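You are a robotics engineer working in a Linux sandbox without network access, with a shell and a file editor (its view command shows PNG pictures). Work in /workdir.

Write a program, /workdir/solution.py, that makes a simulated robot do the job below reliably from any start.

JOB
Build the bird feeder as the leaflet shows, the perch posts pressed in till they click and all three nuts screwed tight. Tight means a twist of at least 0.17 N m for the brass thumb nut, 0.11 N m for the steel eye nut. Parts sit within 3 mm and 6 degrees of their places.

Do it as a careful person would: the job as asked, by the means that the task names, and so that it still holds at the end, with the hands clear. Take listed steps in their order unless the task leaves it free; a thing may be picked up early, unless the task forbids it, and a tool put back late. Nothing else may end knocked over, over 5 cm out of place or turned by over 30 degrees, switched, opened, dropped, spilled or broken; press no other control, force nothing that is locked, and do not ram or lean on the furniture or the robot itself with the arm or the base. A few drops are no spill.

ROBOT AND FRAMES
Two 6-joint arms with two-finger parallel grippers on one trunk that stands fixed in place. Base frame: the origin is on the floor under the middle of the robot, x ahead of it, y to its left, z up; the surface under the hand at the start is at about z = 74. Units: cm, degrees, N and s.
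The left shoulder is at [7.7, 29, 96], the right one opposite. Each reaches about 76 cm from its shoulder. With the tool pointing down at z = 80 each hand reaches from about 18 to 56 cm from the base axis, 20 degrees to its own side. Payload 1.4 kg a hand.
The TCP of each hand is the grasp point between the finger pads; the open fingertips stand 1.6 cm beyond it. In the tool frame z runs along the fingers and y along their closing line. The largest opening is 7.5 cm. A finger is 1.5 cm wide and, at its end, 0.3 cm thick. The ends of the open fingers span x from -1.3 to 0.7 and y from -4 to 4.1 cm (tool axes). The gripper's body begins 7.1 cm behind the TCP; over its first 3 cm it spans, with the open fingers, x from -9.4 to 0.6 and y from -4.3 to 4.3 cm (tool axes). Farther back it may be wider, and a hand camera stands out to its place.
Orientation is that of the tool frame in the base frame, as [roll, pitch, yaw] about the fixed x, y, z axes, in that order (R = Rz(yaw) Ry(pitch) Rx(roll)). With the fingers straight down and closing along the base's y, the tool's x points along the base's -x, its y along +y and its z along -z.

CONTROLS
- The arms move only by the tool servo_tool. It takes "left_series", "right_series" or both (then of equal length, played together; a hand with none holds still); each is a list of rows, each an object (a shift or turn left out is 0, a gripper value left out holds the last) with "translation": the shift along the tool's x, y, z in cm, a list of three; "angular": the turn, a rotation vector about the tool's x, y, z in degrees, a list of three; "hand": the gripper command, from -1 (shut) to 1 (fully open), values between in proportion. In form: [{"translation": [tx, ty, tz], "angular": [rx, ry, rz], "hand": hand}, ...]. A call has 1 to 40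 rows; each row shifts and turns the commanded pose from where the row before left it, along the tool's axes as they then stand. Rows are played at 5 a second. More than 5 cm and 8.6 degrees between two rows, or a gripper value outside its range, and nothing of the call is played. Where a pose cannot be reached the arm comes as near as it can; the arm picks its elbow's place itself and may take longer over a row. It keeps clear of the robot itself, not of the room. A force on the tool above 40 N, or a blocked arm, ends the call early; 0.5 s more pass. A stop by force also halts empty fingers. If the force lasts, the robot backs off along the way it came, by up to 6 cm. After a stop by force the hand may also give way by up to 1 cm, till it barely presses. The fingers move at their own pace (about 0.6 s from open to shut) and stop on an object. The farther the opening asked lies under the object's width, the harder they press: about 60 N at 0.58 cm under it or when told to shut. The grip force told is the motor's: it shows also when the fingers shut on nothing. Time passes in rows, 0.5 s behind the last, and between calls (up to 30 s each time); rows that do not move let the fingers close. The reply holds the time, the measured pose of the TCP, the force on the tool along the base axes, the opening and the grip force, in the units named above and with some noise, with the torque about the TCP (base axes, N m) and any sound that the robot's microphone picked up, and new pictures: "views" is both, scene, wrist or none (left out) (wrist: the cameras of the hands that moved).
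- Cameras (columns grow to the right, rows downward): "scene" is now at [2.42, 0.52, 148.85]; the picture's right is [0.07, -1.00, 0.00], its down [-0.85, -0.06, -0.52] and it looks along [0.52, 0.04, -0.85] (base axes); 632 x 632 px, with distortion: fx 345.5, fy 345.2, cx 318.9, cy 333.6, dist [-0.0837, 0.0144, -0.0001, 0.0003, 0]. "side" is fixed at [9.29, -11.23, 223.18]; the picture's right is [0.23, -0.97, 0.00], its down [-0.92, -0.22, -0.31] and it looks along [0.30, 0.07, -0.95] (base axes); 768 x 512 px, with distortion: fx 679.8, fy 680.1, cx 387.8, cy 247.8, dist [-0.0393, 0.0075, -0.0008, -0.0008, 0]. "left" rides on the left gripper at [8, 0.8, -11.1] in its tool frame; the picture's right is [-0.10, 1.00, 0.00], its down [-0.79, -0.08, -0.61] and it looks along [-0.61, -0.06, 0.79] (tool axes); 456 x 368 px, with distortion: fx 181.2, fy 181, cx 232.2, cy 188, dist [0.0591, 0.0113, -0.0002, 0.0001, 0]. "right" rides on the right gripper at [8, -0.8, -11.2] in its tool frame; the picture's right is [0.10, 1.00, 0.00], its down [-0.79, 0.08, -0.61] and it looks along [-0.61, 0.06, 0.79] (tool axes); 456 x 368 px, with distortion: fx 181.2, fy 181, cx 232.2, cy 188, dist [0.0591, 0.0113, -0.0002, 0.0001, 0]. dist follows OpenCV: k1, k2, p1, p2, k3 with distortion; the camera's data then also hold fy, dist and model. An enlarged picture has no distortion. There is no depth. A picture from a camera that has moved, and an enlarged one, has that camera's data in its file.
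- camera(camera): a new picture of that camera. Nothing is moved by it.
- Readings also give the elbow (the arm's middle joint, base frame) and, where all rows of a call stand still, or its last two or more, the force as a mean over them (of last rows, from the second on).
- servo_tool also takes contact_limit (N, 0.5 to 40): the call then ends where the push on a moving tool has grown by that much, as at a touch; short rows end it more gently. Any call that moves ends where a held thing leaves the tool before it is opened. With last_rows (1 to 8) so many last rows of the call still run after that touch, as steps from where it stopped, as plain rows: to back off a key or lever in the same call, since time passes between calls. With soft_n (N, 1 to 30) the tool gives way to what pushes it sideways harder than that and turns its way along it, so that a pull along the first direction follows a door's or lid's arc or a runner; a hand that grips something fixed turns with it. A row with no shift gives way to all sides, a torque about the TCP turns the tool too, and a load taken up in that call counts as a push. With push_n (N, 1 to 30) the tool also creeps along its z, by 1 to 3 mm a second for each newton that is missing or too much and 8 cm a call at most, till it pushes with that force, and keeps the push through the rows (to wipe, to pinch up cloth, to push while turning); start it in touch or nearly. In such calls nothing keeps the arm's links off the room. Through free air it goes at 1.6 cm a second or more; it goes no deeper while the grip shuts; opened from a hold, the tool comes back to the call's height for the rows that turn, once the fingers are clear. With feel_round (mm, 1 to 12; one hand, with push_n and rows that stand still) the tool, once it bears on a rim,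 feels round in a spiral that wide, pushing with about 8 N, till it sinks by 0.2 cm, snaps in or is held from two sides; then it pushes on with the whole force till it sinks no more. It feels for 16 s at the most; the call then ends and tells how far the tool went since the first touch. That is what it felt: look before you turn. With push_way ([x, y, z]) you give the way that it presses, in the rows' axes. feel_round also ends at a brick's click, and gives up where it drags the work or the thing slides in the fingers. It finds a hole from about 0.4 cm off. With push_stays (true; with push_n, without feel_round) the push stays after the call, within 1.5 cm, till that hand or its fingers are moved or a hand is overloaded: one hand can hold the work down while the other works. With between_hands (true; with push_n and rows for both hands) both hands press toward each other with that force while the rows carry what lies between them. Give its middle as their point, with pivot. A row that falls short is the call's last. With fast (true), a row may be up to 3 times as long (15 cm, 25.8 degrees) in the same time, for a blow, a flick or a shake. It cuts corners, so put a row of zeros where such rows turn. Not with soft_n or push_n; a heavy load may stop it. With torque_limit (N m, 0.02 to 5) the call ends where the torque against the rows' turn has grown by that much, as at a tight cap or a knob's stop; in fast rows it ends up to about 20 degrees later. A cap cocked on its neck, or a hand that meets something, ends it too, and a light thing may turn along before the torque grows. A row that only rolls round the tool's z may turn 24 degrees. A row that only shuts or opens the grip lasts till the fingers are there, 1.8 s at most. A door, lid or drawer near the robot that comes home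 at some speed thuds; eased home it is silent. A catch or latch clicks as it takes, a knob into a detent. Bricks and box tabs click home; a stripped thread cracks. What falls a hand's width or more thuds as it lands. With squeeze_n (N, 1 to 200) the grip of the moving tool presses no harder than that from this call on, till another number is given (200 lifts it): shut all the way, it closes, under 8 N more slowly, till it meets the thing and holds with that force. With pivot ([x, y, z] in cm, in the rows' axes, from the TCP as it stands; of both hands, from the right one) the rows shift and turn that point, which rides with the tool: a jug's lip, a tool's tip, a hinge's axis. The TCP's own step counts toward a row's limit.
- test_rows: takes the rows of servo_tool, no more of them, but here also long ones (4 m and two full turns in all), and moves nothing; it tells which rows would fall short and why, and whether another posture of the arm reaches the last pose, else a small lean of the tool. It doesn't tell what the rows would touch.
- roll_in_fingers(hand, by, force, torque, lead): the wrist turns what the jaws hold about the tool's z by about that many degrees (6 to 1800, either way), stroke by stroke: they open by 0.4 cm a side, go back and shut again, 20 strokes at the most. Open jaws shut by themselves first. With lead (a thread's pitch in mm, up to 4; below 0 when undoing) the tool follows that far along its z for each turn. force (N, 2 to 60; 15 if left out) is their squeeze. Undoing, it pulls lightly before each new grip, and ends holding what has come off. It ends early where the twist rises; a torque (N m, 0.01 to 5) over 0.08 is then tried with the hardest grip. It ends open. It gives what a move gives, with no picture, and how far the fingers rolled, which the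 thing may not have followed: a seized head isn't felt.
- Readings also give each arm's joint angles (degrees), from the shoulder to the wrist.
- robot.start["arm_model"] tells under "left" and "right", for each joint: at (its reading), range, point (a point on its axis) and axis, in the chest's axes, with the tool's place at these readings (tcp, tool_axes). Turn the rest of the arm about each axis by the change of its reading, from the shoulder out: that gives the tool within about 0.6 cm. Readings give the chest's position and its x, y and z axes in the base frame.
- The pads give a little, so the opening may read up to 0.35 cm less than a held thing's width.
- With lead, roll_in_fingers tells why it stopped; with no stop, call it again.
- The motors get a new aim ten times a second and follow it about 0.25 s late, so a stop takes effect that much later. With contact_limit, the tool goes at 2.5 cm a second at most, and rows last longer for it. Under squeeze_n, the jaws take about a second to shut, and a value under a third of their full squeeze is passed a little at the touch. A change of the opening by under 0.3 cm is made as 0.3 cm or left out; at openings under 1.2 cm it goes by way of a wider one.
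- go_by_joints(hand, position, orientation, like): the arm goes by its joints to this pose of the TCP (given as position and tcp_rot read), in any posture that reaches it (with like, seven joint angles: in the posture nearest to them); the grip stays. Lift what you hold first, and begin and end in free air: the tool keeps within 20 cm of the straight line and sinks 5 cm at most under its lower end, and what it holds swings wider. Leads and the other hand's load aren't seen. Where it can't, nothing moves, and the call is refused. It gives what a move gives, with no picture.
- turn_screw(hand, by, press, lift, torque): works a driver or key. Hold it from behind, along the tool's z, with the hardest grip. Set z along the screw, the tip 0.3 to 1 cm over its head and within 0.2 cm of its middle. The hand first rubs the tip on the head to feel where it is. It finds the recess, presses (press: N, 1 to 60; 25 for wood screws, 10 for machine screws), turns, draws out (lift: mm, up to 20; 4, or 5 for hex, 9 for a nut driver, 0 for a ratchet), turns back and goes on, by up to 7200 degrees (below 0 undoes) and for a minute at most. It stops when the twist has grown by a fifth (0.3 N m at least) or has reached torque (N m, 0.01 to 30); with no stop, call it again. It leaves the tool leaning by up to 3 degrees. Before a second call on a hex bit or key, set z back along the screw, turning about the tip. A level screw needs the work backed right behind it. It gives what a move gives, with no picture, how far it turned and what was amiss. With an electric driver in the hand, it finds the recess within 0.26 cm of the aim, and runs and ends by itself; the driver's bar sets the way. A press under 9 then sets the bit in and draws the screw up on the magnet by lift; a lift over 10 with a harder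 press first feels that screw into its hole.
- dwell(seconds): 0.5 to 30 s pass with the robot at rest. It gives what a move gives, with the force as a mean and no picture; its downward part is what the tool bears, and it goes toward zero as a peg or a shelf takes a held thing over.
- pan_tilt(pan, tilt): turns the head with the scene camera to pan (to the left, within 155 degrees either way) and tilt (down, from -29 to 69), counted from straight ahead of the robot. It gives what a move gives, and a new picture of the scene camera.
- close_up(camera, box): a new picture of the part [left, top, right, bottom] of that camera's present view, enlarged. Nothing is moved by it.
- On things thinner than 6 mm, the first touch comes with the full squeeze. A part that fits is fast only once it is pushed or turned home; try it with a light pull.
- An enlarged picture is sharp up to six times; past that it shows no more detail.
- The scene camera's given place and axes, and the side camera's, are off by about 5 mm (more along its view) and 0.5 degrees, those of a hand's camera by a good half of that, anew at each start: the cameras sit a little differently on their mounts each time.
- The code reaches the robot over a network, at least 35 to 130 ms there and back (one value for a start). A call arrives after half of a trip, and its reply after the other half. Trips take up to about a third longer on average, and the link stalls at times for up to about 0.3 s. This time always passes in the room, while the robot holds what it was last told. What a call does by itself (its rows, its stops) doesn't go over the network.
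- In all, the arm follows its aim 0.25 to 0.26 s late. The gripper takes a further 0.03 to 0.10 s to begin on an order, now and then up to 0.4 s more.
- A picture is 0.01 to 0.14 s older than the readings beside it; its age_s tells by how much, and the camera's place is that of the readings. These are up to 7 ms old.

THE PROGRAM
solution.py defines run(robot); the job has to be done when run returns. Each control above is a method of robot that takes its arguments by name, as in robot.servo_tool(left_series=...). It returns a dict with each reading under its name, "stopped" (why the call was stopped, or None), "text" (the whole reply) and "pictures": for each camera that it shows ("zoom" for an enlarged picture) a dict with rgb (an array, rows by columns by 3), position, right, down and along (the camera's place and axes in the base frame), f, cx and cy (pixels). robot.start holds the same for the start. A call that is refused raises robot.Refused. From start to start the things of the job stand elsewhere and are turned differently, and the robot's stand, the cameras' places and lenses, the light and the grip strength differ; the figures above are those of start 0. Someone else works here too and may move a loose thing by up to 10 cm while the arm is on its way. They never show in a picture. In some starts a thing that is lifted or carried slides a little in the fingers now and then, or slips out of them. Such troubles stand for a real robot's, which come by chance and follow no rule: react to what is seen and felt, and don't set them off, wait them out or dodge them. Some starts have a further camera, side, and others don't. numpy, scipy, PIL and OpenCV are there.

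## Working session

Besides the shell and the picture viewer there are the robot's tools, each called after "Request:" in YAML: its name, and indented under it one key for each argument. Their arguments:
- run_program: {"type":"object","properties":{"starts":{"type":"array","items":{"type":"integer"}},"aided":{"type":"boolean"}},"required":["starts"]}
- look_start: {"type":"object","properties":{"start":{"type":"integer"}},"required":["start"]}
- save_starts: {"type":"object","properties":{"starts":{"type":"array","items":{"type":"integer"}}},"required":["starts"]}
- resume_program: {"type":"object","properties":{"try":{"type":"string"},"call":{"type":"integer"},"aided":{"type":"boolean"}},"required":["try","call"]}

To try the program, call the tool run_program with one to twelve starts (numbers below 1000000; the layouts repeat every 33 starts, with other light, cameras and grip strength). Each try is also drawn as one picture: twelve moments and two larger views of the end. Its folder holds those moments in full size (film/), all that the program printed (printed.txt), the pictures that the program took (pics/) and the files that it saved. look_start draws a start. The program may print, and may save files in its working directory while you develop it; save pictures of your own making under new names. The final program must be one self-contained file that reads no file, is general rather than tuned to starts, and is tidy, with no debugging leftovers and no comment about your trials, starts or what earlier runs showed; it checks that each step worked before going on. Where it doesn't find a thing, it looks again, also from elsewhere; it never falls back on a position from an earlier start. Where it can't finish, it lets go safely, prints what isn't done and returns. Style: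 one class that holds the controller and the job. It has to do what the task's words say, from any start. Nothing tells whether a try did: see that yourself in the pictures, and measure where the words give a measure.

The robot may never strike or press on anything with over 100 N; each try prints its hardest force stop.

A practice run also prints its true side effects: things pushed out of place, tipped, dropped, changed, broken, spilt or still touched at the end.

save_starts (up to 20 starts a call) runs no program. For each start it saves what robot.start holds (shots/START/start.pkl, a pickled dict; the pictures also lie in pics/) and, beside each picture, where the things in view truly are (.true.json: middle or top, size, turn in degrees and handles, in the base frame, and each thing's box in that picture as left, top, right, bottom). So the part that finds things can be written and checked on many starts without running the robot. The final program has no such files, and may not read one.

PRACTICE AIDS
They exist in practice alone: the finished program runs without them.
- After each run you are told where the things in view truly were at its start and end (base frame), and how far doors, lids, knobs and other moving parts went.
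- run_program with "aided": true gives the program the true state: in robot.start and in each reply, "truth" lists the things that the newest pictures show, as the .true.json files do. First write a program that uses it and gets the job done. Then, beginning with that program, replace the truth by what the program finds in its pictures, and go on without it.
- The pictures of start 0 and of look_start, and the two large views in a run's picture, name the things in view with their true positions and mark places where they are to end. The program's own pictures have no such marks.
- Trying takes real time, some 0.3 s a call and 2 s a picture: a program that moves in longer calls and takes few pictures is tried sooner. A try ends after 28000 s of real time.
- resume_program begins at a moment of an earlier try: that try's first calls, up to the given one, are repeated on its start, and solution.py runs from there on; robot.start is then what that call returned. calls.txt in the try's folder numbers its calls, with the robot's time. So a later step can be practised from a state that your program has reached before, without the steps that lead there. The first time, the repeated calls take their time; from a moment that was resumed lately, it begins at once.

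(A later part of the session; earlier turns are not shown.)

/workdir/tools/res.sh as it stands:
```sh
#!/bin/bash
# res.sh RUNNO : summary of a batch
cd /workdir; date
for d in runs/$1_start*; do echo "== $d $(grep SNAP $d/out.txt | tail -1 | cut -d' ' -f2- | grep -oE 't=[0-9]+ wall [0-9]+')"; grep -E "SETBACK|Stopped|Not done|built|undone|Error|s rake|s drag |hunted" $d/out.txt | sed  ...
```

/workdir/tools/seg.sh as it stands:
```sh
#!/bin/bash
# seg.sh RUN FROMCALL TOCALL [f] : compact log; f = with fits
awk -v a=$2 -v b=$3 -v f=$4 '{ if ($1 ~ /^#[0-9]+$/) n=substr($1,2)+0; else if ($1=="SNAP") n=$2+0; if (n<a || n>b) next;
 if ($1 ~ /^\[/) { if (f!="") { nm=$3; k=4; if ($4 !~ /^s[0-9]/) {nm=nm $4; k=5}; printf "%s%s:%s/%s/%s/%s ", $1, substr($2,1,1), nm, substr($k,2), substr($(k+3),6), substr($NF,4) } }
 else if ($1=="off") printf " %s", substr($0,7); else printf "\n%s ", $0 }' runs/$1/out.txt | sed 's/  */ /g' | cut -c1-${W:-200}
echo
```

Request:
run_program:
  starts: [110,144,80,120,90,92,76,104,65,66,67,68]

```text
start 110: the program ran to its end; ended at 1732 s after 1440 calls; force stops 0; side effects: none; picture: runs/047_start110/film.png
truly, at the start (base frame, cm): feeder floor middle [43.9, -1.1, 82.5], turned -94.0 degrees; seed wedge middle [27.4, 14.7, 75.8], turned 86.0 degrees; steel seed pan middle [28.1, -8.6, 74.9], turned -94.0 degrees; blue water cup middle [33.1, -35.7, 75.5], turned -2.0 degrees; perch rail middle [33.5, 29.5, 74.5], turned -90.0 degrees; hopper end middle [54.2, -22.3, 80.8], turned -87.0 degrees; clear hopper pane middle [51.9, -33.0, 78.4], turned -87.0 degrees; steel seed pan middle [27.1, -24.0, 74.9], turned 52.0 degrees; blue water cup middle [31.3, -43.4, 75.5], turned 160.0 degrees; perch rail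 middle [47.8, 25.4, 74.5], turned -22.0 degrees; hopper end middle [55.3, -43.5, 80.8], turned 93.0 degrees; clear hopper pane middle [57.5, -32.8, 78.4], turned -87.0 degrees; green feeder roof middle [44.0, 45.0, 76.7], turned -92.0 degrees; hanger bar middle [27.7, 36.1, 74.8], turned -105.0 degrees; green perch post middle [46.2, -53.7, 74.8], turned 43.0 degrees; green perch post middle [43.9, -47.8, 74.8], turned 141.0 degrees
truly, at the end (base frame, cm): feeder floor middle [39.9, -0.2, 82.5], turned -93.0 degrees; seed wedge middle [39.9, -0.2, 76.8], turned 86.0 degrees; steel seed pan middle [44.9, -0.6, 75.9], turned -93.0 degrees; blue water cup middle [40.6, 11.5, 76.5], turned -79.0 degrees; perch rail middle [31.7, 0.3, 78.3], turned -93.0 degrees; hopper end middle [40.3, 7.2, 81.2], turned -93.0 degrees; clear hopper pane middle [43.3, -0.3, 81.8], turned 87.0 degrees; steel seed pan middle [34.9, 0.2, 75.9], turned 87.0 degrees; blue water cup middle [39.2, -11.9, 76.5], turned -128.0 degrees; perch rail middle [48.0, -0.7, 78.3], turned -93.0 degrees; hopper end middle [39.5, -7.6, 81.2], turned 87.0 degrees; clear hopper pane middle [36.5, 0.0, 81.8], turned 87.0 degrees; green feeder roof middle [39.8, -0.2, 86.5], turned 87.0 degrees; hanger bar middle [39.8, -0.2, 90.1], turned 87.0 degrees; green perch post middle [32.3, 10.3, 77.1], turned 128.0 degrees; green perch post middle [31.1, -9.7, 77.1], turned 130.0 degrees

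start 144: the program ran to its end; ended at 1843 s after 1235 calls; force stops 0; side effects: none; picture: runs/047_start144/film.png
truly, at the start (base frame, cm): feeder floor middle [66.7, 10.4, 82.5], turned 92.0 degrees; seed wedge middle [47.4, 22.5, 75.8], turned -8.0 degrees; steel seed pan middle [46.0, 7.5, 74.9], turned 7.0 degrees; blue water cup middle [41.0, -28.1, 75.5], turned 178.0 degrees; perch rail middle [49.1, 38.3, 74.5], turned -97.0 degrees; hopper end middle [68.6, -11.2, 80.8], turned -89.0 degrees; clear hopper pane middle [66.0, -21.8, 78.4], turned -89.0 degrees; steel seed pan middle [47.2, -15.6, 74.9], turned 80.0 degrees; blue water cup middle [55.4, -36.4, 75.5], turned -92.0 degrees; perch rail middle [53.7, 39.5, 74.5], turned -90.0 degrees; hopper end middle [69.0, -32.3, 80.8], turned 91.0 degrees; clear hopper pane middle [71.6, -21.7, 78.4], turned -89.0 degrees; green feeder roof middle [64.4, 47.2, 76.7], turned 89.0 degrees; hanger bar middle [42.2, 40.2, 74.8], turned -101.0 degrees; green perch post middle [79.0, -38.6, 74.8], turned 162.0 degrees; green perch post middle [48.2, -6.2, 74.8], turned -178.0 degrees
truly, at the end (base frame, cm): feeder floor middle [43.6, 3.5, 82.5], turned 92.0 degrees; seed wedge middle [43.6, 3.4, 76.8], turned -88.0 degrees; steel seed pan middle [48.4, 3.8, 75.9], turned 92.0 degrees; blue water cup middle [41.0, -28.1, 75.5], turned 178.0 degrees; perch rail middle [49.1, 38.3, 74.5], turned -97.0 degrees; hopper end middle [68.6, -11.2, 80.8], turned -89.0 degrees; clear hopper pane middle [66.0, -21.8, 78.4], turned -89.0 degrees; steel seed pan middle [38.6, 3.2, 75.9], turned 92.0 degrees; blue water cup middle [55.4, -36.4, 75.5], turned -92.0 degrees; perch rail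 middle [53.7, 39.5, 74.5], turned -90.0 degrees; hopper end middle [69.0, -32.3, 80.8], turned 91.0 degrees; clear hopper pane middle [71.6, -21.7, 78.4], turned -89.0 degrees; green feeder roof middle [64.4, 47.2, 76.7], turned 89.0 degrees; hanger bar middle [42.2, 40.2, 74.8], turned -101.0 degrees; green perch post middle [79.0, -38.6, 74.8], turned 162.0 degrees; green perch post middle [35.8, -6.8, 77.1], turned 106.0 degrees

start 80: the program ran to its end; ended at 663 s after 548 calls; force stops 0; side effects: gr seed pan1 is still touched; picture: runs/047_start80/film.png
truly, at the start (base frame, cm): feeder floor middle [49.3, 1.9, 82.5], turned -88.0 degrees; seed wedge middle [33.5, 9.5, 75.8], turned 92.0 degrees; steel seed pan middle [32.7, -5.1, 74.9], turned -94.0 degrees; blue water cup middle [50.3, -46.5, 75.5], turned 4.0 degrees; perch rail middle [38.0, 30.7, 74.5], turned -80.0 degrees; hopper end middle [59.4, -18.4, 80.8], turned -94.0 degrees; clear hopper pane middle [55.8, -28.7, 78.4], turned -94.0 degrees; steel seed pan middle [39.5, -24.1, 74.9], turned -95.0 degrees; blue water cup middle [38.8, -45.3, 75.5], turned -5.0 degrees; perch rail middle [44.2, 34.6, 74.5], turned -94.0 degrees; hopper end middle [57.7, -39.5, 80.8], turned 86.0 degrees; clear hopper pane middle [61.3, -29.2, 78.4], turned -94.0 degrees; green feeder roof middle [60.5, 37.7, 76.7], turned -12.0 degrees; hanger bar middle [30.3, 39.1, 74.8], turned -87.0 degrees; green perch post middle [32.3, -43.1, 74.8], turned -156.0 degrees; green perch post middle [66.8, 0.0, 74.8], turned 173.0 degrees
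truly, at the end (base frame, cm): feeder floor middle [49.3, 1.9, 82.5], turned -88.0 degrees; seed wedge middle [49.4, 2.0, 76.8], turned 92.0 degrees; steel seed pan middle [44.6, 1.6, 75.9], turned -88.0 degrees; blue water cup middle [50.3, -46.5, 75.5], turned 4.0 degrees; perch rail middle [38.0, 30.7, 74.5], turned -80.0 degrees; hopper end middle [59.4, -18.4, 80.8], turned -94.0 degrees; clear hopper pane middle [55.8, -28.7, 78.4], turned -94.0 degrees; steel seed pan middle [44.3, 1.7, 77.7], turned -88.0 degrees; blue water cup middle [38.8, -45.3, 75.5], turned -5.0 degrees; perch rail middle [44.2, 34.6, 74.5], turned -94.0 degrees; hopper end middle [57.7, -39.5, 80.8], turned 86.0 degrees; clear hopper pane middle [61.3, -29.2, 78.4], turned -94.0 degrees; green feeder roof middle [60.5, 37.7, 76.7], turned -12.0 degrees; hanger bar middle [30.3, 39.1, 74.8], turned -87.0 degrees; green perch post middle [32.3, -43.1, 74.8], turned -156.0 degrees; green perch post middle [66.8, 0.0, 74.8], turned 173.0 degrees

start 120: the program ran to its end; ended at 1478 s after 1302 calls; force stops 0; side effects: gr peg block was pushed out of place; gr gable1 is still touched; picture: runs/047_start120/film.png
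truly, at the start (base frame, cm): feeder floor middle [46.8, 8.6, 82.5], turned 98.0 degrees; seed wedge middle [26.5, 16.3, 75.8], turned -88.0 degrees; steel seed pan middle [28.4, 1.2, 74.9], turned -111.0 degrees; blue water cup middle [41.7, -39.4, 75.5], turned 176.0 degrees; perch rail middle [43.9, 40.7, 74.5], turned -91.0 degrees; hopper end middle [51.6, -12.1, 80.8], turned -89.0 degrees; clear hopper pane middle [49.0, -22.7, 78.4], turned -89.0 degrees; steel seed pan middle [24.5, -21.2, 74.9], turned 100.0 degrees; blue water cup middle [32.9, -21.6, 75.5], turned -115.0 degrees; perch rail middle [34.9, 37.8, 74.5], turned -90.0 degrees; hopper end middle [51.9, -33.3, 80.8], turned 91.0 degrees; clear hopper pane middle [54.6, -22.6, 78.4], turned -89.0 degrees; green feeder roof middle [62.1, 47.9, 76.7], turned -51.0 degrees; hanger bar middle [28.0, 47.3, 74.8], turned 80.0 degrees; green perch post middle [35.6, -34.7, 74.8], turned -45.0 degrees; green perch post middle [60.9, -2.6, 74.8], turned 71.0 degrees
truly, at the end (base frame, cm): feeder floor middle [47.0, 8.6, 82.5], turned 97.0 degrees; seed wedge middle [46.9, 8.6, 76.8], turned -83.0 degrees; steel seed pan middle [51.3, 7.5, 76.7], turned -83.0 degrees; blue water cup middle [48.4, -3.2, 76.5], turned -152.0 degrees; perch rail middle [55.2, 9.6, 78.3], turned 96.0 degrees; hopper end middle [46.2, 15.9, 81.2], turned -84.0 degrees; clear hopper pane middle [43.6, -22.6, 78.4], turned -90.0 degrees; steel seed pan middle [42.2, 7.9, 75.9], turned 97.0 degrees; blue water cup middle [45.7, 20.4, 76.5], turned 104.0 degrees; perch rail middle [38.9, 7.6, 78.3], turned 97.0 degrees; hopper end middle [47.9, 1.3, 83.9], turned 96.0 degrees; clear hopper pane middle [49.1, -22.6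, 78.4], turned -90.0 degrees; green feeder roof middle [62.1, 47.9, 76.7], turned -51.0 degrees; hanger bar middle [28.0, 47.3, 74.8], turned 80.0 degrees; green perch post middle [40.1, -2.3, 77.1], turned -126.0 degrees; green perch post middle [37.7, 17.6, 77.1], turned -111.0 degrees

start 90: the program ran to its end; ended at 957 s after 842 calls; force stops 3, the hardest at 49 N; side effects: gr gable0 is still touched; picture: runs/047_start90/film.png
truly, at the start (base frame, cm): feeder floor middle [38.0, -7.0, 82.5], turned -90.0 degrees; seed wedge middle [24.4, 6.5, 75.8], turned -82.0 degrees; steel seed pan middle [21.6, -8.1, 74.9], turned 61.0 degrees; blue water cup middle [60.4, -53.5, 75.5], turned -42.0 degrees; perch rail middle [42.5, 31.2, 74.5], turned 85.0 degrees; hopper end middle [46.3, -28.8, 80.8], turned -85.0 degrees; clear hopper pane middle [44.4, -39.6, 78.4], turned -85.0 degrees; steel seed pan middle [29.7, -37.3, 74.9], turned -68.0 degrees; blue water cup middle [20.0, -41.9, 75.5], turned 22.0 degrees; perch rail middle [34.9, 23.0, 74.5], turned -88.0 degrees; hopper end middle [48.0, -50.0, 80.8], turned 95.0 degrees; clear hopper pane middle [50.0, -39.2, 78.4], turned -85.0 degrees; green feeder roof middle [59.3, 26.2, 76.7], turned 13.0 degrees; hanger bar middle [20.3, 28.4, 74.8], turned -100.0 degrees; green perch post middle [57.5, -37.2, 74.8], turned -83.0 degrees; green perch post middle [52.0, 0.5, 74.8], turned 28.0 degrees
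truly, at the end (base frame, cm): feeder floor middle [36.8, -9.4, 82.5], turned -85.0 degrees; seed wedge middle [36.9, -9.4, 76.8], turned -85.0 degrees; steel seed pan middle [41.6, -9.1, 75.9], turned 95.0 degrees; blue water cup middle [37.8, -21.1, 76.5], turned 54.0 degrees; perch rail middle [45.0, -8.7, 78.3], turned -85.0 degrees; hopper end middle [-5.5, -51.7, 85.1], turned 150.0 degrees; clear hopper pane middle [44.4, -39.6, 78.4], turned -85.0 degrees; steel seed pan middle [31.9, -9.8, 75.9], turned 95.0 degrees; blue water cup middle [35.8, 2.4, 76.5], turned -167.0 degrees; perch rail middle [28.6, -10.1, 78.3], turned -85.0 degrees; hopper end middle [48.0, -50.0, 80.8], turned 95.0 degrees; clear hopper pane middle [50.0, -39.2, 78.4], turned -85.0 degrees; green feeder roof middle [59.3, 26.2, 76.7], turned 13.0 degrees; hanger bar middle [20.3, 28.4, 74.8], turned -100.0 degrees; green perch post middle [45.9, -18.7, 77.1], turned -75.0 degrees; green perch post middle [27.8, -0.2, 77.1], turned 65.0 degrees

start 92: the program ran to its end; ended at 1615 s after 1360 calls; force stops 0; side effects: none; picture: runs/047_start92/film.png
truly, at the start (base frame, cm): feeder floor middle [38.0, 3.0, 82.5], turned -90.0 degrees; seed wedge middle [22.0, 10.6, 75.8], turned -84.0 degrees; steel seed pan middle [18.8, -5.0, 74.9], turned 96.0 degrees; blue water cup middle [40.2, -48.6, 75.5], turned -85.0 degrees; perch rail middle [42.1, 31.6, 74.5], turned -91.0 degrees; hopper end middle [46.8, -18.6, 80.8], turned -90.0 degrees; clear hopper pane middle [44.1, -29.2, 78.4], turned -90.0 degrees; steel seed pan middle [23.2, -24.5, 74.9], turned -101.0 degrees; blue water cup middle [36.0, -38.6, 75.5], turned 75.0 degrees; perch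 rail middle [32.3, 34.8, 74.5], turned -103.0 degrees; hopper end middle [47.0, -39.8, 80.8], turned 90.0 degrees; clear hopper pane middle [49.7, -29.2, 78.4], turned -90.0 degrees; green feeder roof middle [56.1, 37.3, 76.7], turned 5.0 degrees; hanger bar middle [22.1, 42.2, 74.8], turned 84.0 degrees; green perch post middle [23.4, -13.9, 74.8], turned 162.0 degrees; green perch post middle [56.0, -20.3, 74.8], turned -103.0 degrees
truly, at the end (base frame, cm): feeder floor middle [38.0, 3.0, 82.5], turned -91.0 degrees; seed wedge middle [38.0, 2.9, 76.8], turned -91.0 degrees; steel seed pan middle [33.0, 3.1, 75.9], turned -91.0 degrees; blue water cup middle [38.3, 14.8, 76.5], turned -146.0 degrees; perch rail middle [46.2, 2.8, 78.3], turned 88.0 degrees; hopper end middle [38.2, 10.4, 81.2], turned -91.0 degrees; clear hopper pane middle [41.4, 3.1, 81.8], turned -92.0 degrees; steel seed pan middle [42.9, 3.0, 75.9], turned 89.0 degrees; blue water cup middle [37.6, -8.8, 76.5], turned 179.0 degrees; perch rail middle [29.8, 3.2, 78.3], turned 89.0 degrees; hopper end middle [37.8, -4.3, 81.2], turned 89.0 degrees; clear hopper pane middle [34.6, 3.1, 81.8], turned 88.0 degrees; green feeder roof middle [38.0, 2.9, 86.5], turned -92.0 degrees; hanger bar middle [38.0, 3.0, 90.1], turned -92.0 degrees; green perch post middle [46.4, 12.8, 77.1], turned 87.0 degrees; green perch post middle [45.9, -7.2, 77.1], turned 148.0 degrees

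start 76: the program ran to its end; ended at 1619 s after 1381 calls; force stops 0; side effects: none; picture: runs/047_start76/film.png
truly, at the start (base frame, cm): feeder floor middle [42.4, 1.5, 82.5], turned -94.0 degrees; seed wedge middle [25.8, 10.8, 75.8], turned 83.0 degrees; steel seed pan middle [23.5, -3.4, 74.9], turned -100.0 degrees; blue water cup middle [37.9, -51.8, 75.5], turned 124.0 degrees; perch rail middle [30.2, 39.1, 74.5], turned -89.0 degrees; hopper end middle [47.6, -17.9, 80.8], turned -93.0 degrees; clear hopper pane middle [44.2, -28.3, 78.4], turned -93.0 degrees; steel seed pan middle [27.2, -19.1, 74.9], turned -82.0 degrees; blue water cup middle [28.6, -33.0, 75.5], turned -75.0 degrees; perch rail middle [34.0, 35.3, 74.5], turned -89.0 degrees; hopper end middle [46.3, -39.1, 80.8], turned 87.0 degrees; clear hopper pane middle [49.7, -28.7, 78.4], turned -93.0 degrees; green feeder roof middle [49.6, 40.3, 76.7], turned 160.0 degrees; hanger bar middle [24.0, 34.8, 74.8], turned -97.0 degrees; green perch post middle [36.4, -36.3, 74.8], turned 90.0 degrees; green perch post middle [20.1, -34.7, 74.8], turned -177.0 degrees
truly, at the end (base frame, cm): feeder floor middle [42.4, 1.8, 82.5], turned -95.0 degrees; seed wedge middle [42.3, 1.9, 76.8], turned 85.0 degrees; steel seed pan middle [37.4, 2.2, 75.9], turned -95.0 degrees; blue water cup middle [43.4, 13.6, 76.5], turned -90.0 degrees; perch rail middle [34.3, 2.5, 78.3], turned -95.0 degrees; hopper end middle [42.9, 9.2, 81.2], turned -95.0 degrees; clear hopper pane middle [45.7, 1.6, 81.8], turned 86.0 degrees; steel seed pan middle [47.2, 1.5, 75.9], turned -95.0 degrees; blue water cup middle [41.5, -9.9, 76.5], turned 27.0 degrees; perch rail middle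 [50.5, 1.1, 78.3], turned 85.0 degrees; hopper end middle [41.8, -5.5, 81.2], turned 86.0 degrees; clear hopper pane middle [39.0, 2.0, 81.8], turned -94.0 degrees; green feeder roof middle [42.4, 1.8, 86.5], turned 85.0 degrees; hanger bar middle [42.4, 1.9, 90.1], turned 85.0 degrees; green perch post middle [49.7, -8.8, 77.1], turned -20.0 degrees; green perch post middle [33.4, -7.5, 77.1], turned 93.0 degrees

start 104: the program ran to its end; ended at 1335 s after 1135 calls; force stops 0; side effects: gr peg block was pushed out of place; picture: runs/047_start104/film.png
truly, at the start (base frame, cm): feeder floor middle [47.5, 5.5, 82.5], turned -94.0 degrees; seed wedge middle [32.3, 11.3, 75.8], turned -92.0 degrees; steel seed pan middle [31.8, -4.8, 74.9], turned -78.0 degrees; blue water cup middle [34.6, -15.7, 75.5], turned -123.0 degrees; perch rail middle [39.1, 35.9, 74.5], turned -86.0 degrees; hopper end middle [57.7, -18.2, 80.8], turned -90.0 degrees; clear hopper pane middle [54.9, -28.8, 78.4], turned -90.0 degrees; steel seed pan middle [40.1, -46.6, 74.9], turned -176.0 degrees; blue water cup middle [33.5, -25.7, 75.5], turned -39.0 degrees; perch rail middle [48.1, 39.1, 74.5], turned -86.0 degrees; hopper end middle [57.7, -39.4, 80.8], turned 90.0 degrees; clear hopper pane middle [60.5, -28.8, 78.4], turned -90.0 degrees; green feeder roof middle [59.9, 44.0, 76.7], turned 85.0 degrees; hanger bar middle [32.0, 29.9, 74.8], turned -83.0 degrees; green perch post middle [41.0, -26.3, 74.8], turned -9.0 degrees; green perch post middle [67.3, -11.3, 74.8], turned -8.0 degrees
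truly, at the end (base frame, cm): feeder floor middle [39.7, 2.6, 82.5], turned -93.0 degrees; seed wedge middle [39.7, 2.7, 76.8], turned -92.0 degrees; steel seed pan middle [34.7, 2.8, 75.9], turned -92.0 degrees; blue water cup middle [39.1, -9.2, 76.5], turned -110.0 degrees; perch rail middle [31.5, 3.0, 78.3], turned -93.0 degrees; hopper end middle [40.1, 10.0, 81.2], turned -93.0 degrees; clear hopper pane middle [51.5, -10.7, 75.2], turned -112.0 degrees; steel seed pan middle [44.6, 2.3, 75.9], turned -93.0 degrees; blue water cup middle [40.2, 14.4, 76.5], turned -87.0 degrees; perch rail middle [47.8, 2.2, 78.3], turned 87.0 degrees; hopper end middle [39.3, -4.8, 81.2], turned 87.0 degrees; clear hopper pane middle [36.3, 2.7, 81.8], turned -93.0 degrees; green feeder roof middle [59.9, 44.0, 76.7], turned 85.0 degrees; hanger bar middle [32.0, 29.9, 74.8], turned -83.0 degrees; green perch post middle [31.0, -7.0, 77.1], turned 54.0 degrees; green perch post middle [32.0, 13.0, 77.1], turned -23.0 degrees

start 65: the program ran to its end; ended at 1561 s after 1283 calls; force stops 0; side effects: none; picture: runs/047_start65/film.png
truly, at the start (base frame, cm): feeder floor middle [38.0, 3.0, 82.5], turned -90.0 degrees; seed wedge middle [22.3, 14.8, 75.8], turned 113.0 degrees; steel seed pan middle [21.9, -2.0, 74.9], turned 118.0 degrees; blue water cup middle [65.5, -39.0, 75.5], turned -103.0 degrees; perch rail middle [29.7, 36.1, 74.5], turned -90.0 degrees; hopper end middle [49.9, -18.0, 80.8], turned -84.0 degrees; clear hopper pane middle [48.3, -28.8, 78.4], turned -84.0 degrees; steel seed pan middle [34.9, -46.0, 74.9], turned 54.0 degrees; blue water cup middle [25.5, -32.1, 75.5], turned -11.0 degrees; perch rail middle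 [34.0, 35.5, 74.5], turned -92.0 degrees; hopper end middle [52.3, -39.0, 80.8], turned 96.0 degrees; clear hopper pane middle [53.8, -28.2, 78.4], turned -84.0 degrees; green feeder roof middle [47.0, 41.5, 76.7], turned -73.0 degrees; hanger bar middle [24.6, 41.9, 74.8], turned -91.0 degrees; green perch post middle [36.7, -36.1, 74.8], turned 116.0 degrees; green perch post middle [55.1, -11.6, 74.8], turned -36.0 degrees
truly, at the end (base frame, cm): feeder floor middle [38.3, 3.3, 82.5], turned -90.0 degrees; seed wedge middle [38.3, 3.3, 76.8], turned -89.0 degrees; steel seed pan middle [43.1, 3.3, 75.9], turned 90.0 degrees; blue water cup middle [38.2, 15.0, 76.5], turned 93.0 degrees; perch rail middle [30.1, 3.2, 78.3], turned -90.0 degrees; hopper end middle [38.3, 10.7, 81.2], turned -90.0 degrees; clear hopper pane middle [41.7, 3.2, 81.8], turned 90.0 degrees; steel seed pan middle [33.5, 3.2, 75.9], turned 90.0 degrees; blue water cup middle [38.4, -8.6, 76.5], turned 19.0 degrees; perch rail middle [46.5, 3.2, 78.3], turned 90.0 degrees; hopper end middle [38.3, -4.1, 81.2], turned 90.0 degrees; clear hopper pane middle [34.9, 3.2, 81.8], turned 90.0 degrees; green feeder roof middle [38.4, 3.3, 86.5], turned 90.0 degrees; hanger bar middle [38.4, 3.3, 90.1], turned 90.0 degrees; green perch post middle [30.1, 13.3, 77.1], turned 69.0 degrees; green perch post middle [46.5, -6.7, 77.1], turned -80.0 degrees

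start 66: the program ran to its end; ended at 1684 s after 1410 calls; force stops 0; side effects: none; picture: runs/047_start66/film.png
truly, at the start (base frame, cm): feeder floor middle [53.6, 11.2, 82.5], turned 88.0 degrees; seed wedge middle [36.9, 13.7, 75.8], turned -75.0 degrees; steel seed pan middle [33.6, -0.6, 74.9], turned -66.0 degrees; blue water cup middle [46.2, -30.6, 75.5], turned 170.0 degrees; perch rail middle [38.7, 38.8, 74.5], turned -90.0 degrees; hopper end middle [56.6, -11.3, 80.8], turned -87.0 degrees; clear hopper pane middle [54.3, -22.0, 78.4], turned -87.0 degrees; steel seed pan middle [33.9, -17.5, 74.9], turned -84.0 degrees; blue water cup middle [42.0, -38.8, 75.5], turned -26.0 degrees; perch rail middle [43.1, 40.3, 74.5], turned -90.0 degrees; hopper end middle [57.6, -32.4, 80.8], turned 93.0 degrees; clear hopper pane middle [59.9, -21.7, 78.4], turned -87.0 degrees; green feeder roof middle [69.1, 41.5, 76.7], turned -179.0 degrees; hanger bar middle [33.7, 34.0, 74.8], turned -99.0 degrees; green perch post middle [42.5, -8.4, 76.7], turned -77.0 degrees; green perch post middle [67.5, 3.2, 74.8], turned -71.0 degrees
truly, at the end (base frame, cm): feeder floor middle [37.6, 4.6, 82.5], turned 89.0 degrees; seed wedge middle [37.6, 4.6, 76.8], turned 90.0 degrees; steel seed pan middle [32.6, 4.6, 75.9], turned -91.0 degrees; blue water cup middle [37.8, 16.4, 76.5], turned 72.0 degrees; perch rail middle [29.4, 4.7, 78.3], turned -91.0 degrees; hopper end middle [37.6, 12.0, 81.2], turned -91.0 degrees; clear hopper pane middle [40.9, 4.6, 81.8], turned -90.0 degrees; steel seed pan middle [42.4, 4.6, 75.9], turned -91.0 degrees; blue water cup middle [37.4, -7.2, 76.5], turned 48.0 degrees; perch rail middle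 [45.7, 4.5, 78.3], turned 89.0 degrees; hopper end middle [37.5, -2.8, 81.2], turned 88.0 degrees; clear hopper pane middle [34.2, 4.7, 81.8], turned -90.0 degrees; green feeder roof middle [37.6, 4.5, 86.5], turned 89.0 degrees; hanger bar middle [37.5, 4.5, 90.1], turned 89.0 degrees; green perch post middle [29.2, -5.3, 77.1], turned -166.0 degrees; green perch post middle [29.5, 14.7, 77.1], turned -108.0 degrees

start 67: the program ran to its end; ended at 1693 s after 1347 calls; force stops 0; side effects: none; picture: runs/047_start67/film.png
truly, at the start (base frame, cm): feeder floor middle [37.6, 0.6, 82.5], turned -91.0 degrees; seed wedge middle [17.8, 12.9, 75.8], turned -93.0 degrees; steel seed pan middle [22.5, -10.3, 74.9], turned -100.0 degrees; blue water cup middle [30.8, -48.1, 75.5], turned 59.0 degrees; perch rail middle [29.7, 31.5, 74.5], turned -92.0 degrees; hopper end middle [47.1, -22.7, 80.8], turned -89.0 degrees; clear hopper pane middle [44.4, -33.3, 78.4], turned -89.0 degrees; steel seed pan middle [24.1, -24.0, 74.9], turned -71.0 degrees; blue water cup middle [27.8, -39.6, 75.5], turned 51.0 degrees; perch rail middle [38.3, 34.6, 74.5], turned -98.0 degrees; hopper end middle [47.4, -43.9, 80.8], turned 91.0 degrees; clear hopper pane middle [50.0, -33.3, 78.4], turned -89.0 degrees; green feeder roof middle [60.7, 27.7, 76.7], turned 68.0 degrees; hanger bar middle [24.1, 23.0, 74.8], turned -96.0 degrees; green perch post middle [56.0, -6.4, 74.8], turned 33.0 degrees; green perch post middle [19.1, -47.4, 74.8], turned 57.0 degrees
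truly, at the end (base frame, cm): feeder floor middle [38.3, 0.3, 82.5], turned -93.0 degrees; seed wedge middle [38.4, 0.3, 76.8], turned -93.0 degrees; steel seed pan middle [43.2, 0.0, 75.9], turned -93.0 degrees; blue water cup middle [39.0, 12.0, 76.5], turned -33.0 degrees; perch rail middle [30.1, 0.7, 78.3], turned 87.0 degrees; hopper end middle [38.7, 7.6, 81.2], turned -93.0 degrees; clear hopper pane middle [41.6, 0.0, 81.8], turned -93.0 degrees; steel seed pan middle [33.5, 0.5, 75.9], turned -93.0 degrees; blue water cup middle [37.6, -11.5, 76.5], turned 93.0 degrees; perch rail middle [46.5, -0.2, 78.3], turned 87.0 degrees; hopper end middle [37.8, -7.1, 81.2], turned 87.0 degrees; clear hopper pane middle [34.8, 0.4, 81.8], turned -93.0 degrees; green feeder roof middle [38.3, 0.3, 86.5], turned -94.0 degrees; hanger bar middle [38.3, 0.3, 90.1], turned 87.0 degrees; green perch post middle [45.9, -10.2, 77.1], turned 91.0 degrees; green perch post middle [30.7, 10.7, 77.1], turned 67.0 degrees

start 68: the program ran to its end; ended at 1821 s after 1417 calls; force stops 0; side effects: none; picture: runs/047_start68/film.png
truly, at the start (base frame, cm): feeder floor middle [42.8, 15.1, 82.5], turned -82.0 degrees; seed wedge middle [25.2, 23.4, 75.8], turned -68.0 degrees; steel seed pan middle [26.8, 8.8, 74.9], turned 94.0 degrees; blue water cup middle [38.7, -34.7, 75.5], turned -85.0 degrees; perch rail middle [34.7, 44.1, 74.5], turned -89.0 degrees; hopper end middle [52.7, -8.2, 80.8], turned -90.0 degrees; clear hopper pane middle [49.9, -18.8, 78.4], turned -90.0 degrees; steel seed pan middle [24.4, -11.7, 74.9], turned -92.0 degrees; blue water cup middle [28.8, -26.3, 75.5], turned -38.0 degrees; perch rail middle [40.0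, 46.7, 74.5], turned -90.0 degrees; hopper end middle [52.7, -29.4, 80.8], turned 90.0 degrees; clear hopper pane middle [55.5, -18.8, 78.4], turned -90.0 degrees; green feeder roof middle [57.0, 47.6, 76.7], turned -174.0 degrees; hanger bar middle [27.7, 46.5, 74.8], turned -88.0 degrees; green perch post middle [60.3, -1.6, 74.8], turned -97.0 degrees; green perch post middle [35.9, -20.9, 74.8], turned 27.0 degrees
truly, at the end (base frame, cm): feeder floor middle [40.1, 9.8, 82.5], turned -83.0 degrees; seed wedge middle [40.1, 9.8, 76.8], turned -82.0 degrees; steel seed pan middle [35.3, 9.2, 75.9], turned 97.0 degrees; blue water cup middle [38.6, 21.4, 76.5], turned 118.0 degrees; perch rail middle [31.9, 8.7, 78.3], turned 97.0 degrees; hopper end middle [39.1, 17.1, 81.2], turned -83.0 degrees; clear hopper pane middle [43.3, 10.3, 81.8], turned -83.0 degrees; steel seed pan middle [44.9, 10.3, 75.9], turned -82.0 degrees; blue water cup middle [41.5, -2.0, 76.5], turned -45.0 degrees; perch rail middle [48.3, 10.7, 78.3], turned 97.0 degrees; hopper end middle [41.0, 2.4, 81.2], turned 97.0 degrees; clear hopper pane middle [36.7, 9.4, 81.8], turned -83.0 degrees; green feeder roof middle [40.1, 9.8, 86.5], turned 97.0 degrees; hanger bar middle [40.1, 9.8, 90.1], turned 97.0 degrees; green perch post middle [33.2, -1.2, 77.1], turned 106.0 degrees; green perch post middle [30.7, 18.7, 77.1], turned 107.0 degrees
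```

```bash
cd /workdir; tools/res.sh 047 | grep -v "elif w\[0\]" | cut -c1-200
```

```text
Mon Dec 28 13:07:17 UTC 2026
== runs/047_start104 t=1329 wall 2542
#154 175s SETBACK pan 1 does not go in [install, carry_out, deliver, fit_in, lead_in]
#275 346s drag floor [-8. -3.  0.] ('pan 1', 'right', (4.350734606717496))
#369 473s SETBACK post 3 is not where it was [install, carry_out, pick, close_on, make_sure]
#714 887s drag rack [ 0. -6.  0.] ('end 2', 'right', (0.4676428389444345))
#734 926s rake eye right 16.27078236761332 [-5.93  0.94  0.  ] 60.000000000000014
#749 948s raked None [3.1, -0.8, 0.7]
#761 957s rake eye right 9.989631601693123 [-5.91  1.03  0.  ] 50.0
#773 993s raked None [3.2, 0.2, 1.2]
#785 1003s rake eye right 4.816770561352161 [-5.68 -1.95  0.  ] 40.0
#796 1031s raked None [2.0, 1.6, 0.1]
#953 1200s drag rack [-3.  0.  0.] ('pane 1', 'right', (0.17786916189216134))
#1034 1273s SETBACK a part slipped out of the fingers [install, carry_out, deliver, fit_in, bring_over, hover, travel, go, play, play]
#1051 1285s SETBACK pane 1 cannot be brought to its place [install]
#1065 1292s SETBACK pane 1 cannot be brought to its place [install]
#1079 1299s SETBACK pane 1 cannot be brought to its place [install]
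#1093 1307s SETBACK pane 1 cannot be brought to its place [install]
#1107 1314s SETBACK pane 1 cannot be brought to its place [install]
#1121 1322s SETBACK pane 1 cannot be brought to its place [install]
#1135 1329s SETBACK pane 1 cannot be brought to its place [install]
AssertionError: enough
== runs/047_start110 t=1726 wall 3359
#142 161s drag floor [-4.  1.  0.] ('pan 2', 'right', (3.996295531620119))
#266 338s SETBACK a part slipped out of the fingers [install, carry_out, deliver, fit_in, bring_over, hover, travel, go, play, play]
The bird feeder is built.
== runs/047_start120 t=1478 wall 2875
#159 201s drag floor [-15.  -5.   0.] ('pan 2', 'left', (3.919091791244052))
#334 415s drag rack [-5.  0.  0.] ('pane 1', 'right', (0.24680819341312205))
#520 655s SETBACK a part slipped out of the fingers [install, carry_out, deliver, fit_in, bring_over, hover, travel, go, play, play]
#658 811s SETBACK cup 2 sits badly in the fingers [install, carry_out, deliver]
#670 820s SETBACK cup 2 sits badly in the fingers [install, deliver]
#836 1003s SETBACK end 1 jams [install, carry_out, deliver, fit_in, lower]
#902 1071s SETBACK end 1 jams [install, deliver, fit_in, lower]
#925 1102s SETBACK a part slipped out of the fingers [recover, set_aside, put_down, hover, travel, go, play, play]
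#997 1170s SETBACK end 1 jams [install, carry_out, deliver, fit_in, lower]
#1084 1258s SETBACK end 1 jams [install, carry_out, deliver, fit_in, lower]
#1151 1326s SETBACK end 1 jams [install, deliver, fit_in, lower]
#1236 1411s SETBACK end 1 jams [install, carry_out, deliver, fit_in, lower]
#1302 1478s SETBACK end 1 jams [install, deliver, fit_in, lower]
AssertionError: enough
== runs/047_start144 t=1838 wall 2990
#68 72s SETBACK the left hand bears on something [install, bring_floor_in_reach, ease, drag, clear_lane, set_aside, carry_out, deliver, put_down, home_in]
#87 85s SETBACK wedge sits badly in the fingers [install, deliver]
#119 126s SETBACK a part slipped out of the fingers [install, bring_floor_in_reach, ease, drag, clear_lane, set_aside, carry_out, pick, lift_out, lift, slide, nudge, play, play]
#164 179s SETBACK pan 1 is not where it was [install, bring_floor_in_reach, ease, drag, clear_lane, set_aside, carry_out, pick, close_on, make_sure]
#221 251s drag floor [-13.   0.   0.] ('floor', 'left', (6.1132286434481))
#399 503s SETBACK pan 2 does not go in [install, carry_out, deliver, fit_in, lead_in]
#487 609s SETBACK pan 2 does not go in [install, deliver, fit_in, lead_in]
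#679 870s drag floor [-10.  -7.   0.] ('pan 2', 'left', (2.995018313658145))
hunted; missing ['post 4']
hunted; missing ['post 4']
hunted; missing ['post 4']
hunted; missing ['post 4']
hunted; missing ['post 4']
hunted; missing ['post 4']
hunted; missing ['post 4']
hunted; missing ['post 4']
hunted; missing []
hunted; missing []
#904 1185s SETBACK post 4 cannot be brought to its place [install]
#919 1226s SETBACK post 4 cannot be brought to its place [install]
hunted; missing ['post 4']
hunted; missing ['post 4']
hunted; missing ['post 4']
hunted; missing ['post 4']
hunted; missing ['post 4']
hunted; missing ['post 4']
hunted; missing ['post 4']
hunted; missing ['post 4']
hunted; missing []
hunted; missing []
#970 1325s SETBACK post 4 cannot be brought to its place [install]
hunted; missing ['post 4']
hunted; missing ['post 4']
hunted; missing ['post 4']
hunted; missing ['post 4']
hunted; missing ['post 4']
hunted; missing ['post 4']
hunted; missing ['post 4']
hunted; missing ['post 4']
hunted; missing []
hunted; missing []
#1023 1429s SETBACK post 4 cannot be brought to its place [install]
hunted; missing ['post 4']
hunted; missing ['post 4']
hunted; missing ['post 4']
hunted; missing ['post 4']
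hunted; missing ['post 4']
hunted; missing ['post 4']
hunted; missing ['post 4']
hunted; missing ['post 4']
hunted; missing []
hunted; missing []
#1076 1530s SETBACK post 4 cannot be brought to its place [install]
hunted; missing ['post 4']
hunted; missing ['post 4']
hunted; missing ['post 4']
hunted; missing ['post 4']
hunted; missing ['post 4']
hunted; missing ['post 4']
hunted; missing ['post 4']
hunted; missing ['post 4']
hunted; missing []
hunted; missing []
#1129 1636s SETBACK post 4 cannot be brought to its place [install]
hunted; missing ['post 4']
hunted; missing ['post 4']
hunted; missing ['post 4']
hunted; missing ['post 4']
hunted; missing ['post 4']
hunted; missing ['post 4']
hunted; missing ['post 4']
hunted; missing ['post 4']
hunted; missing []
hunted; missing []
#1182 1737s SETBACK post 4 cannot be brought to its place [install]
hunted; missing ['post 4']
hunted; missing ['post 4']
hunted; missing ['post 4']
hunted; missing ['post 4']
hunted; missing ['post 4']
hunted; missing ['post 4']
hunted; missing ['post 4']
hunted; missing ['post 4']
hunted; missing []
hunted; missing []
#1235 1838s SETBACK post 4 cannot be brought to its place [install]
AssertionError: enough
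== runs/047_start65 t=1556 wall 3061
The bird feeder is built.
== runs/047_start66 t=1673 wall 3159
#102 110s drag floor [-3.  0.  0.] ('pan 1', 'left', (3.791973722287484))
#191 216s drag floor [-13.  -7.   0.] ('pan 1', 'left', (4.433115005015495))
#274 344s SETBACK a part slipped out of the fingers [install, make_way, ease, drag, clear_lane, set_aside, carry_out, pick, lift_out, lift, slide, nudge, play, play]
#311 388s drag rack [-3. 10.  0.] ('end 1', 'right', (0.7076642562311424))
#1339 1602s drag rack [ 2.7  -9.84  0.  ] ('rack', 'right', (2.187612338886312))
#1369 1635s SETBACK a part slipped out of the fingers [put_back, carry_out, pick, lift_out, lift, slide, nudge, play, play]
The bird feeder is built.
== runs/047_start67 t=1688 wall 3258
#55 42s rake wedge left 5.001086127550991 [ 5.8  -1.55  0.  ] 32.0
#91 111s raked None [-1.1, 1.1, 1.5]
#433 592s SETBACK post 2 sits badly in the fingers [install, carry_out, deliver]
#436 598s SETBACK a part slipped out of the fingers [recover, take_stock, park, go, play, play]
#662 866s rake eye right 4.201388718179326 [-5.42  2.58  0.  ] 32.0
#674 892s raked None [2.8, 0.0, 0.2]
#1239 1543s SETBACK out of reach [install, carry_out, deliver, fit_in, start_nut, swing]
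The bird feeder is built.
== runs/047_start68 t=1812 wall 3356
#152 186s drag floor [-3. -5.  0.] ('pan 2', 'left', (3.9249517389094395))
#400 541s drag rack [ 0. -6.  0.] ('end 2', 'right', (0.2085043688776665))
#1395 1789s drag rack [-0.07  6.36  0.  ] ('rack', 'right', (1.531069580755928))
The bird feeder is built.
== runs/047_start76 t=1614 wall 3111
The bird feeder is built.
== runs/047_start80 t=663 wall 1325
#137 180s SETBACK a part slipped out of the fingers [install, carry_out, deliver, fit_in, bring_over, hover, travel, go, play, play]
#153 191s SETBACK pan 1 cannot be brought to its place [install]
#170 204s rake pan 1 right 7.102111317001315 [3.91 4.55 0.  ] 24.00000000000003
#185 233s raked None [-0.9, 0.6, 0.5]
#199 238s rake pan 1 right 7.03036267734441 [3.92 4.54 0.  ] 32.0
#213 265s raked None [-0.9, 0.4, -0.8]
#244 304s SETBACK a part slipped out of the fingers [install, carry_out, hand_over, travel, go, play, play]
#261 316s rake pan 1 right 7.044441437121039 [3.91 4.55 0.  ] 24.00000000000003
#275 341s raked None [-0.2, -0.7, -1.4]
#289 346s rake pan 1 right 6.616515308091636 [3.91 4.55 0.  ] 16.00000000000003
#303 370s raked None [1.5, -0.2, -0.2]
#317 375s rake pan 1 right 7.114820290169036 [3.95 4.52 0.  ] 24.0
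#332 400s raked None [-0.4, 0.1, 0.0]
#387 476s SETBACK the right hand bears on something [install, carry_out, deliver, fit_in, lead_in, home_in]
#438 542s SETBACK the left hand bears on something [install, carry_out, deliver, fit_in, lead_in, home_in]
#467 576s SETBACK the left hand bears on something [install, deliver, fit_in, lead_in, home_in]
#518 629s SETBACK the left hand bears on something [install, carry_out, deliver, fit_in, lead_in, home_in]
#547 663s SETBACK the left hand bears on something [install, deliver, fit_in, lead_in, home_in]
AssertionError: enough
== runs/047_start90 t=953 wall 1959
#387 478s SETBACK post 2 does not go in [install, carry_out, deliver, fit_in, lead_in]
#724 850s SETBACK end 2 jams [install, carry_out, deliver, fit_in, lower]
#731 860s SETBACK stopped in row 6 (right hand): the force on the tool passed its limit at 45 N (the readings are from after the stop) [recover, take_stock, park, go, insist]
#741 870s SETBACK stopped in row 4 (right hand): the force on the tool passed its limit at 40 N (the readings are from after the stop) [recover, take_stock, park, go, insist]
#770 882s SETBACK end 2 sits badly in the fingers [install, deliver]
#789 905s SETBACK stopped in row 2 (right hand): the force on the tool passed its limit at 49 N (the readings are from after the stop) [recover, set_aside, put_down, insist]
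#804 916s SETBACK end 2 sits badly in the fingers [install, deliver]
#827 941s SETBACK the right hand bears on something [recover, set_aside, put_down, home_in]
#842 953s SETBACK end 2 sits badly in the fingers [install, deliver]
AssertionError: enough
== runs/047_start92 t=1610 wall 3083
hunted; missing ['post 4', 'pan 2']
hunted; missing ['post 4', 'pan 2']
hunted; missing ['post 4']
hunted; missing ['post 4']
hunted; missing ['post 4']
hunted; missing ['post 4']
hunted; missing []
hunted; missing []
The bird feeder is built.
```

```bash
cd /workdir; W=230 tools/seg.sh 047_start80 105 390 | grep -v "lowered\|probed\|dragged\|SNAP\|pressed\|before closing\|carry" | head -60; ls runs/047_start80 | grep survey
```

```text
#110 139s closed 3.96 3.96 
#112 140s in hand [ 0.05 0.01 -0.01 0. 0.12 -0.03] 
#117 147s put [ 0.03 0.01 -0.04 -0. -0. -0. ] [0.5, -0.2, 3.1] 
#121 151s MOVE pan 1 left fit cost 3.7 w4.0 tilt 25 slant 0 to [53.87 2.18 74.99] grasp at [ 2.3 -0. 2.69] 
#133 174s closed 3.89 3.96 
#135 175s in hand [ 0.02 0. -0.01 0.22 -0.03 0.16] 
#152 191s confirm pan 1 [0.56 0.65 0.27 0.55 0.51 0.6 0.21 0.5 ] needs 0.43 colour 0.00 part 0.68 
#153 191s confirm pan 1 [0.13 0.28 0.19 0.1 0.61 0.61 0.37 0.46] needs 0.45 colour 0.96 part 1.00 
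missing [] 
#153 191s None 
#153 191s way pan 1 20 None 
#153 191s SETBACK pan 1 cannot be brought to its place [('install', 3077)] 
#166 204s confirm pan 2 [0.27 0.3 ] needs 0.55 colour 0.66 part 0.44 
#167 204s confirm pan 1 [0.56 0.65 0.27 0.58 0.51 0.6 0.22 0.54] needs 0.43 colour 0.00 part 0.69 
#168 204s confirm pan 1 [0.45 0.5 0.3 0.56 0.39 0.32 0.26 0.49] needs 0.47 colour 0.24 part 1.00 
#169 204s confirm pan 2 [0.28 0.28 0.23 0.34 0.4 0.46 0.37 0.3 ] needs 0.49 colour 0.87 part 0.79 
#170 204s confirm pan 2 [0.13 0.31 0.2 0.1 0.61 0.6 0.35 0.46] needs 0.45 colour 0.95 part 1.00 
missing [] 
#170 204s MOVE pan 1 right RELAY cost 7.1 w0.1 slant 45 grasp [ 0. -1. 0. 5.63 0.2 1.2 ] 
#170 204s way pan 1 5.6 (np.float64(7.1), array([3.91, 4.55, 0. ])) 
#170 204s rake pan 1 right 7.102111317001315 [3.91 4.55 0. ] 24.00000000000003 
#185 233s raked None [-0.9, 0.6, 0.5] 
#198 238s confirm pan 1 [0.56 0.65 0.28 0.58 0.47 0.6 0.22 0.54] needs 0.43 colour 0.00 part 0.71 
#199 238s confirm pan 1 [0.46 0.51 0.34 0.56 0.4 0.31 0.29 0.48] needs 0.47 colour 0.24 part 1.00 
missing [] 
#199 238s MOVE pan 1 right RELAY cost 7.0 w0.1 slant 45 grasp [ 0. -0.98 0.17 5.63 0.18 1.17] 
#199 238s way pan 1 5.5 (np.float64(7.0), array([3.92, 4.54, 0. ])) 
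#199 238s rake pan 1 right 7.03036267734441 [3.92 4.54 0. ] 32.0 
#213 265s raked None [-0.9, 0.4, -0.8] 
#226 273s confirm pan 1 [0.54 0.66 0.27 0.3 0.5 0.6 0.27 0.25] needs 0.43 colour 0.00 part 0.70 
#227 273s confirm pan 1 [0.45 0.51 0.33 0.39 0.4 0.33 0.29 0.34] needs 0.47 colour 0.03 part 0.96 
#228 273s confirm pan 1 [0.29 0.27 0.24 0.36 0.41 0.39 0.3 0.27] needs 0.48 colour 0.41 part 0.83 
#229 273s confirm pan 1 [0.71 0.37 0.74 0.41] needs 0.37 colour 0.59 part 1.00 
missing [] 
#229 273s MOVE pan 1 left RELAY cost 4.7 w4.0 slant 0 grasp [ 0.57 -0. 0.82 1.49 0. 0.28] 
#241 300s closed 3.99 3.96 
#243 301s in hand [-2.32 -0.28 -2.86 0.69 -0.1 2.78] 
#243 301s relay 7.8 3.96 [[ 0.36 -0.87 -0.34] 
#259 316s confirm pan 1 [0.28 0.22] needs 0.55 colour 0.77 part 0.45 
#260 316s confirm pan 1 [0.56 0.65 0.27 0.3 0.48 0.6 0.26 0.24] needs 0.43 colour 0.00 part 0.71 
#261 316s confirm pan 1 [0.45 0.5 0.33 0.56 0.4 0.33 0.29 0.49] needs 0.47 colour 0.24 part 1.00 
missing [] 
#261 316s MOVE pan 1 right RELAY cost 7.2 w0.1 slant 45 grasp [ 0. -1. -0.09 5.63 0.21 1.22] 
#261 316s way pan 1 5.9 (np.float64(7.0), array([3.91, 4.55, 0. ])) 
#261 316s rake pan 1 right 7.044441437121039 [3.91 4.55 0. ] 24.00000000000003 
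#275 341s raked None [-0.2, -0.7, -1.4] 
#288 346s confirm pan 1 [0.56 0.65 0.27 0.3 0.47 0.6 0.22 0.25] needs 0.43 colour 0.00 part 0.71 
#289 346s confirm pan 1 [0.45 0.51 0.34 0.56 0.4 0.46 0.29 0.49] needs 0.47 colour 0.24 part 1.00 
missing [] 
#289 346s MOVE pan 1 right RELAY cost 7.3 w0.1 slant 45 grasp [ 0. -0.97 0.26 5.63 0.17 1.15] 
#289 346s way pan 1 5.7 (np.float64(6.6), array([3.91, 4.55, 0. ])) 
#289 346s rake pan 1 right 6.616515308091636 [3.91 4.55 0. ] 16.00000000000003 
#303 370s raked None [1.5, -0.2, -0.2] 
#316 375s confirm pan 1 [0.56 0.65 0.27 0.3 0.51 0.29 0.26 0.25] needs 0.43 colour 0.00 part 0.71 
#317 375s confirm pan 1 [0.45 0.5 0.34 0.56 0.4 0.46 0.29 0.49] needs 0.47 colour 0.24 part 1.00 
missing [] 
#317 375s MOVE pan 1 right RELAY cost 7.2 w0.1 slant 45 grasp [ 0. -1. 0.09 5.63 0.19 1.18] 
#317 375s way pan 1 5.7 (np.float64(7.1), array([3.95, 4.52, 0. ])) 
#317 375s rake pan 1 right 7.114820290169036 [3.95 4.52 0. ] 24.0 
survey153.jpg
survey170.jpg
survey199.jpg
survey229.jpg
survey261.jpg
survey289.jpg
survey317.jpg
survey33.jpg
survey348.jpg
survey405.jpg
survey456.jpg
survey485.jpg
survey536.jpg
```

```bash
cd /workdir; W=230 tools/seg.sh 047_start120 505 540 f | head -20; W=200 tools/seg.sh 047_start120 650 672 | grep -v "SNAP" | head; ls runs/047_start120 | grep survey
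```

```text
SNAP 507 ('fasten', ('post 4',)) t=642 wall 1178 cpu 97 {'servo_tool': 719, 'pan_tilt': 3, 'close_up': 280, 'go_by_joints': 31} 
#507 642s MOVE rail 1 left fit cost 1.5 w1.8 tilt 0 slant 0 to [38.56 7.9 77.85] grasp at [-0.1 0. 1.85] [260]l:ALL/0.79/0.30/3 [261]l:floor/0.94/0.10/1 [262]l:rail1/0.91/0.11/2 [263]l:rail1/0.91/0.05/0 [264]l:rail1/0.91/0.09/4 
#515 650s before closing [-0.01 0.1 0.1 0.01 -0. 0. ] [-0.8, -0.2, 0.7] 
#516 652s closed 1.71 1.8 [265]l:rail1/0.76/0.01/0 
#518 653s in hand [-0.13 0. -0.09 -0.01 0.13 -0.28] [266]s:floor/0.82/0.01/0 
#519 653s carry rail 1 zmax 85 
#520 655s SETBACK a part slipped out of the fingers [('install', 3072), ('carry_out', 2429), ('deliver', 2436), ('fit_in', 2584), ('bring_over', 2492), ('hover', 2175), ('travel', 2165), ('go', 2139), ('play', 48), ('play', 1321)]
SNAP 520 setback t=655 wall 1197 cpu 98 {'servo_tool': 730, 'pan_tilt': 3, 'close_up': 286, 'go_by_joints': 31} [267]s:floor/0.82/0.00/0 [268]s:roof/0.77/0.06/1 [269]s:end1/0.78/0.04/1 [270]s:rack/0.63/0.02/0 [271]s:end2/0.70/0.05
#535 666s confirm rail 1 [0.82 0.82 0.78 0.78] needs 0.35 colour 0.59 part 1.00 
missing [] 
#535 666s MOVE rail 1 left fit cost 1.5 w1.8 tilt 0 slant 0 to [38.54 7.9 77.86] grasp at [-0.1 0. 1.85] [289]l:ALL/0.84/0.23/1 [290]l:floor/0.00/0.00/0 [291]l:rail1/0.89/0.05/0 [292]l:rail1/0.88/0.02/0 [293]l:rail1/0.91/0.00/0 


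#655 807s before closing [-0.04 0.1 -0.04 0.01 -0.01 0.01] [-0.9, 0.1, 0.4] 
#656 810s closed 4.66 4.82 
#658 811s in hand [-0.03 0.02 0.32 -0.1 0.46 0.03] 
#658 811s SETBACK cup 2 sits badly in the fingers [('install', 3072), ('carry_out', 2429), ('deliver', 2435)] 
#660 814s carry cup 2 zmax 89 
missing [] 
#670 820s SETBACK cup 2 sits badly in the fingers [('install', 3055), ('deliver', 2435)] 
missing [] 

survey1014.jpg
survey1102.jpg
survey1169.jpg
survey1253.jpg
survey33.jpg
survey535.jpg
survey670.jpg
survey680.jpg
survey853.jpg
survey924.jpg
survey940.jpg
```

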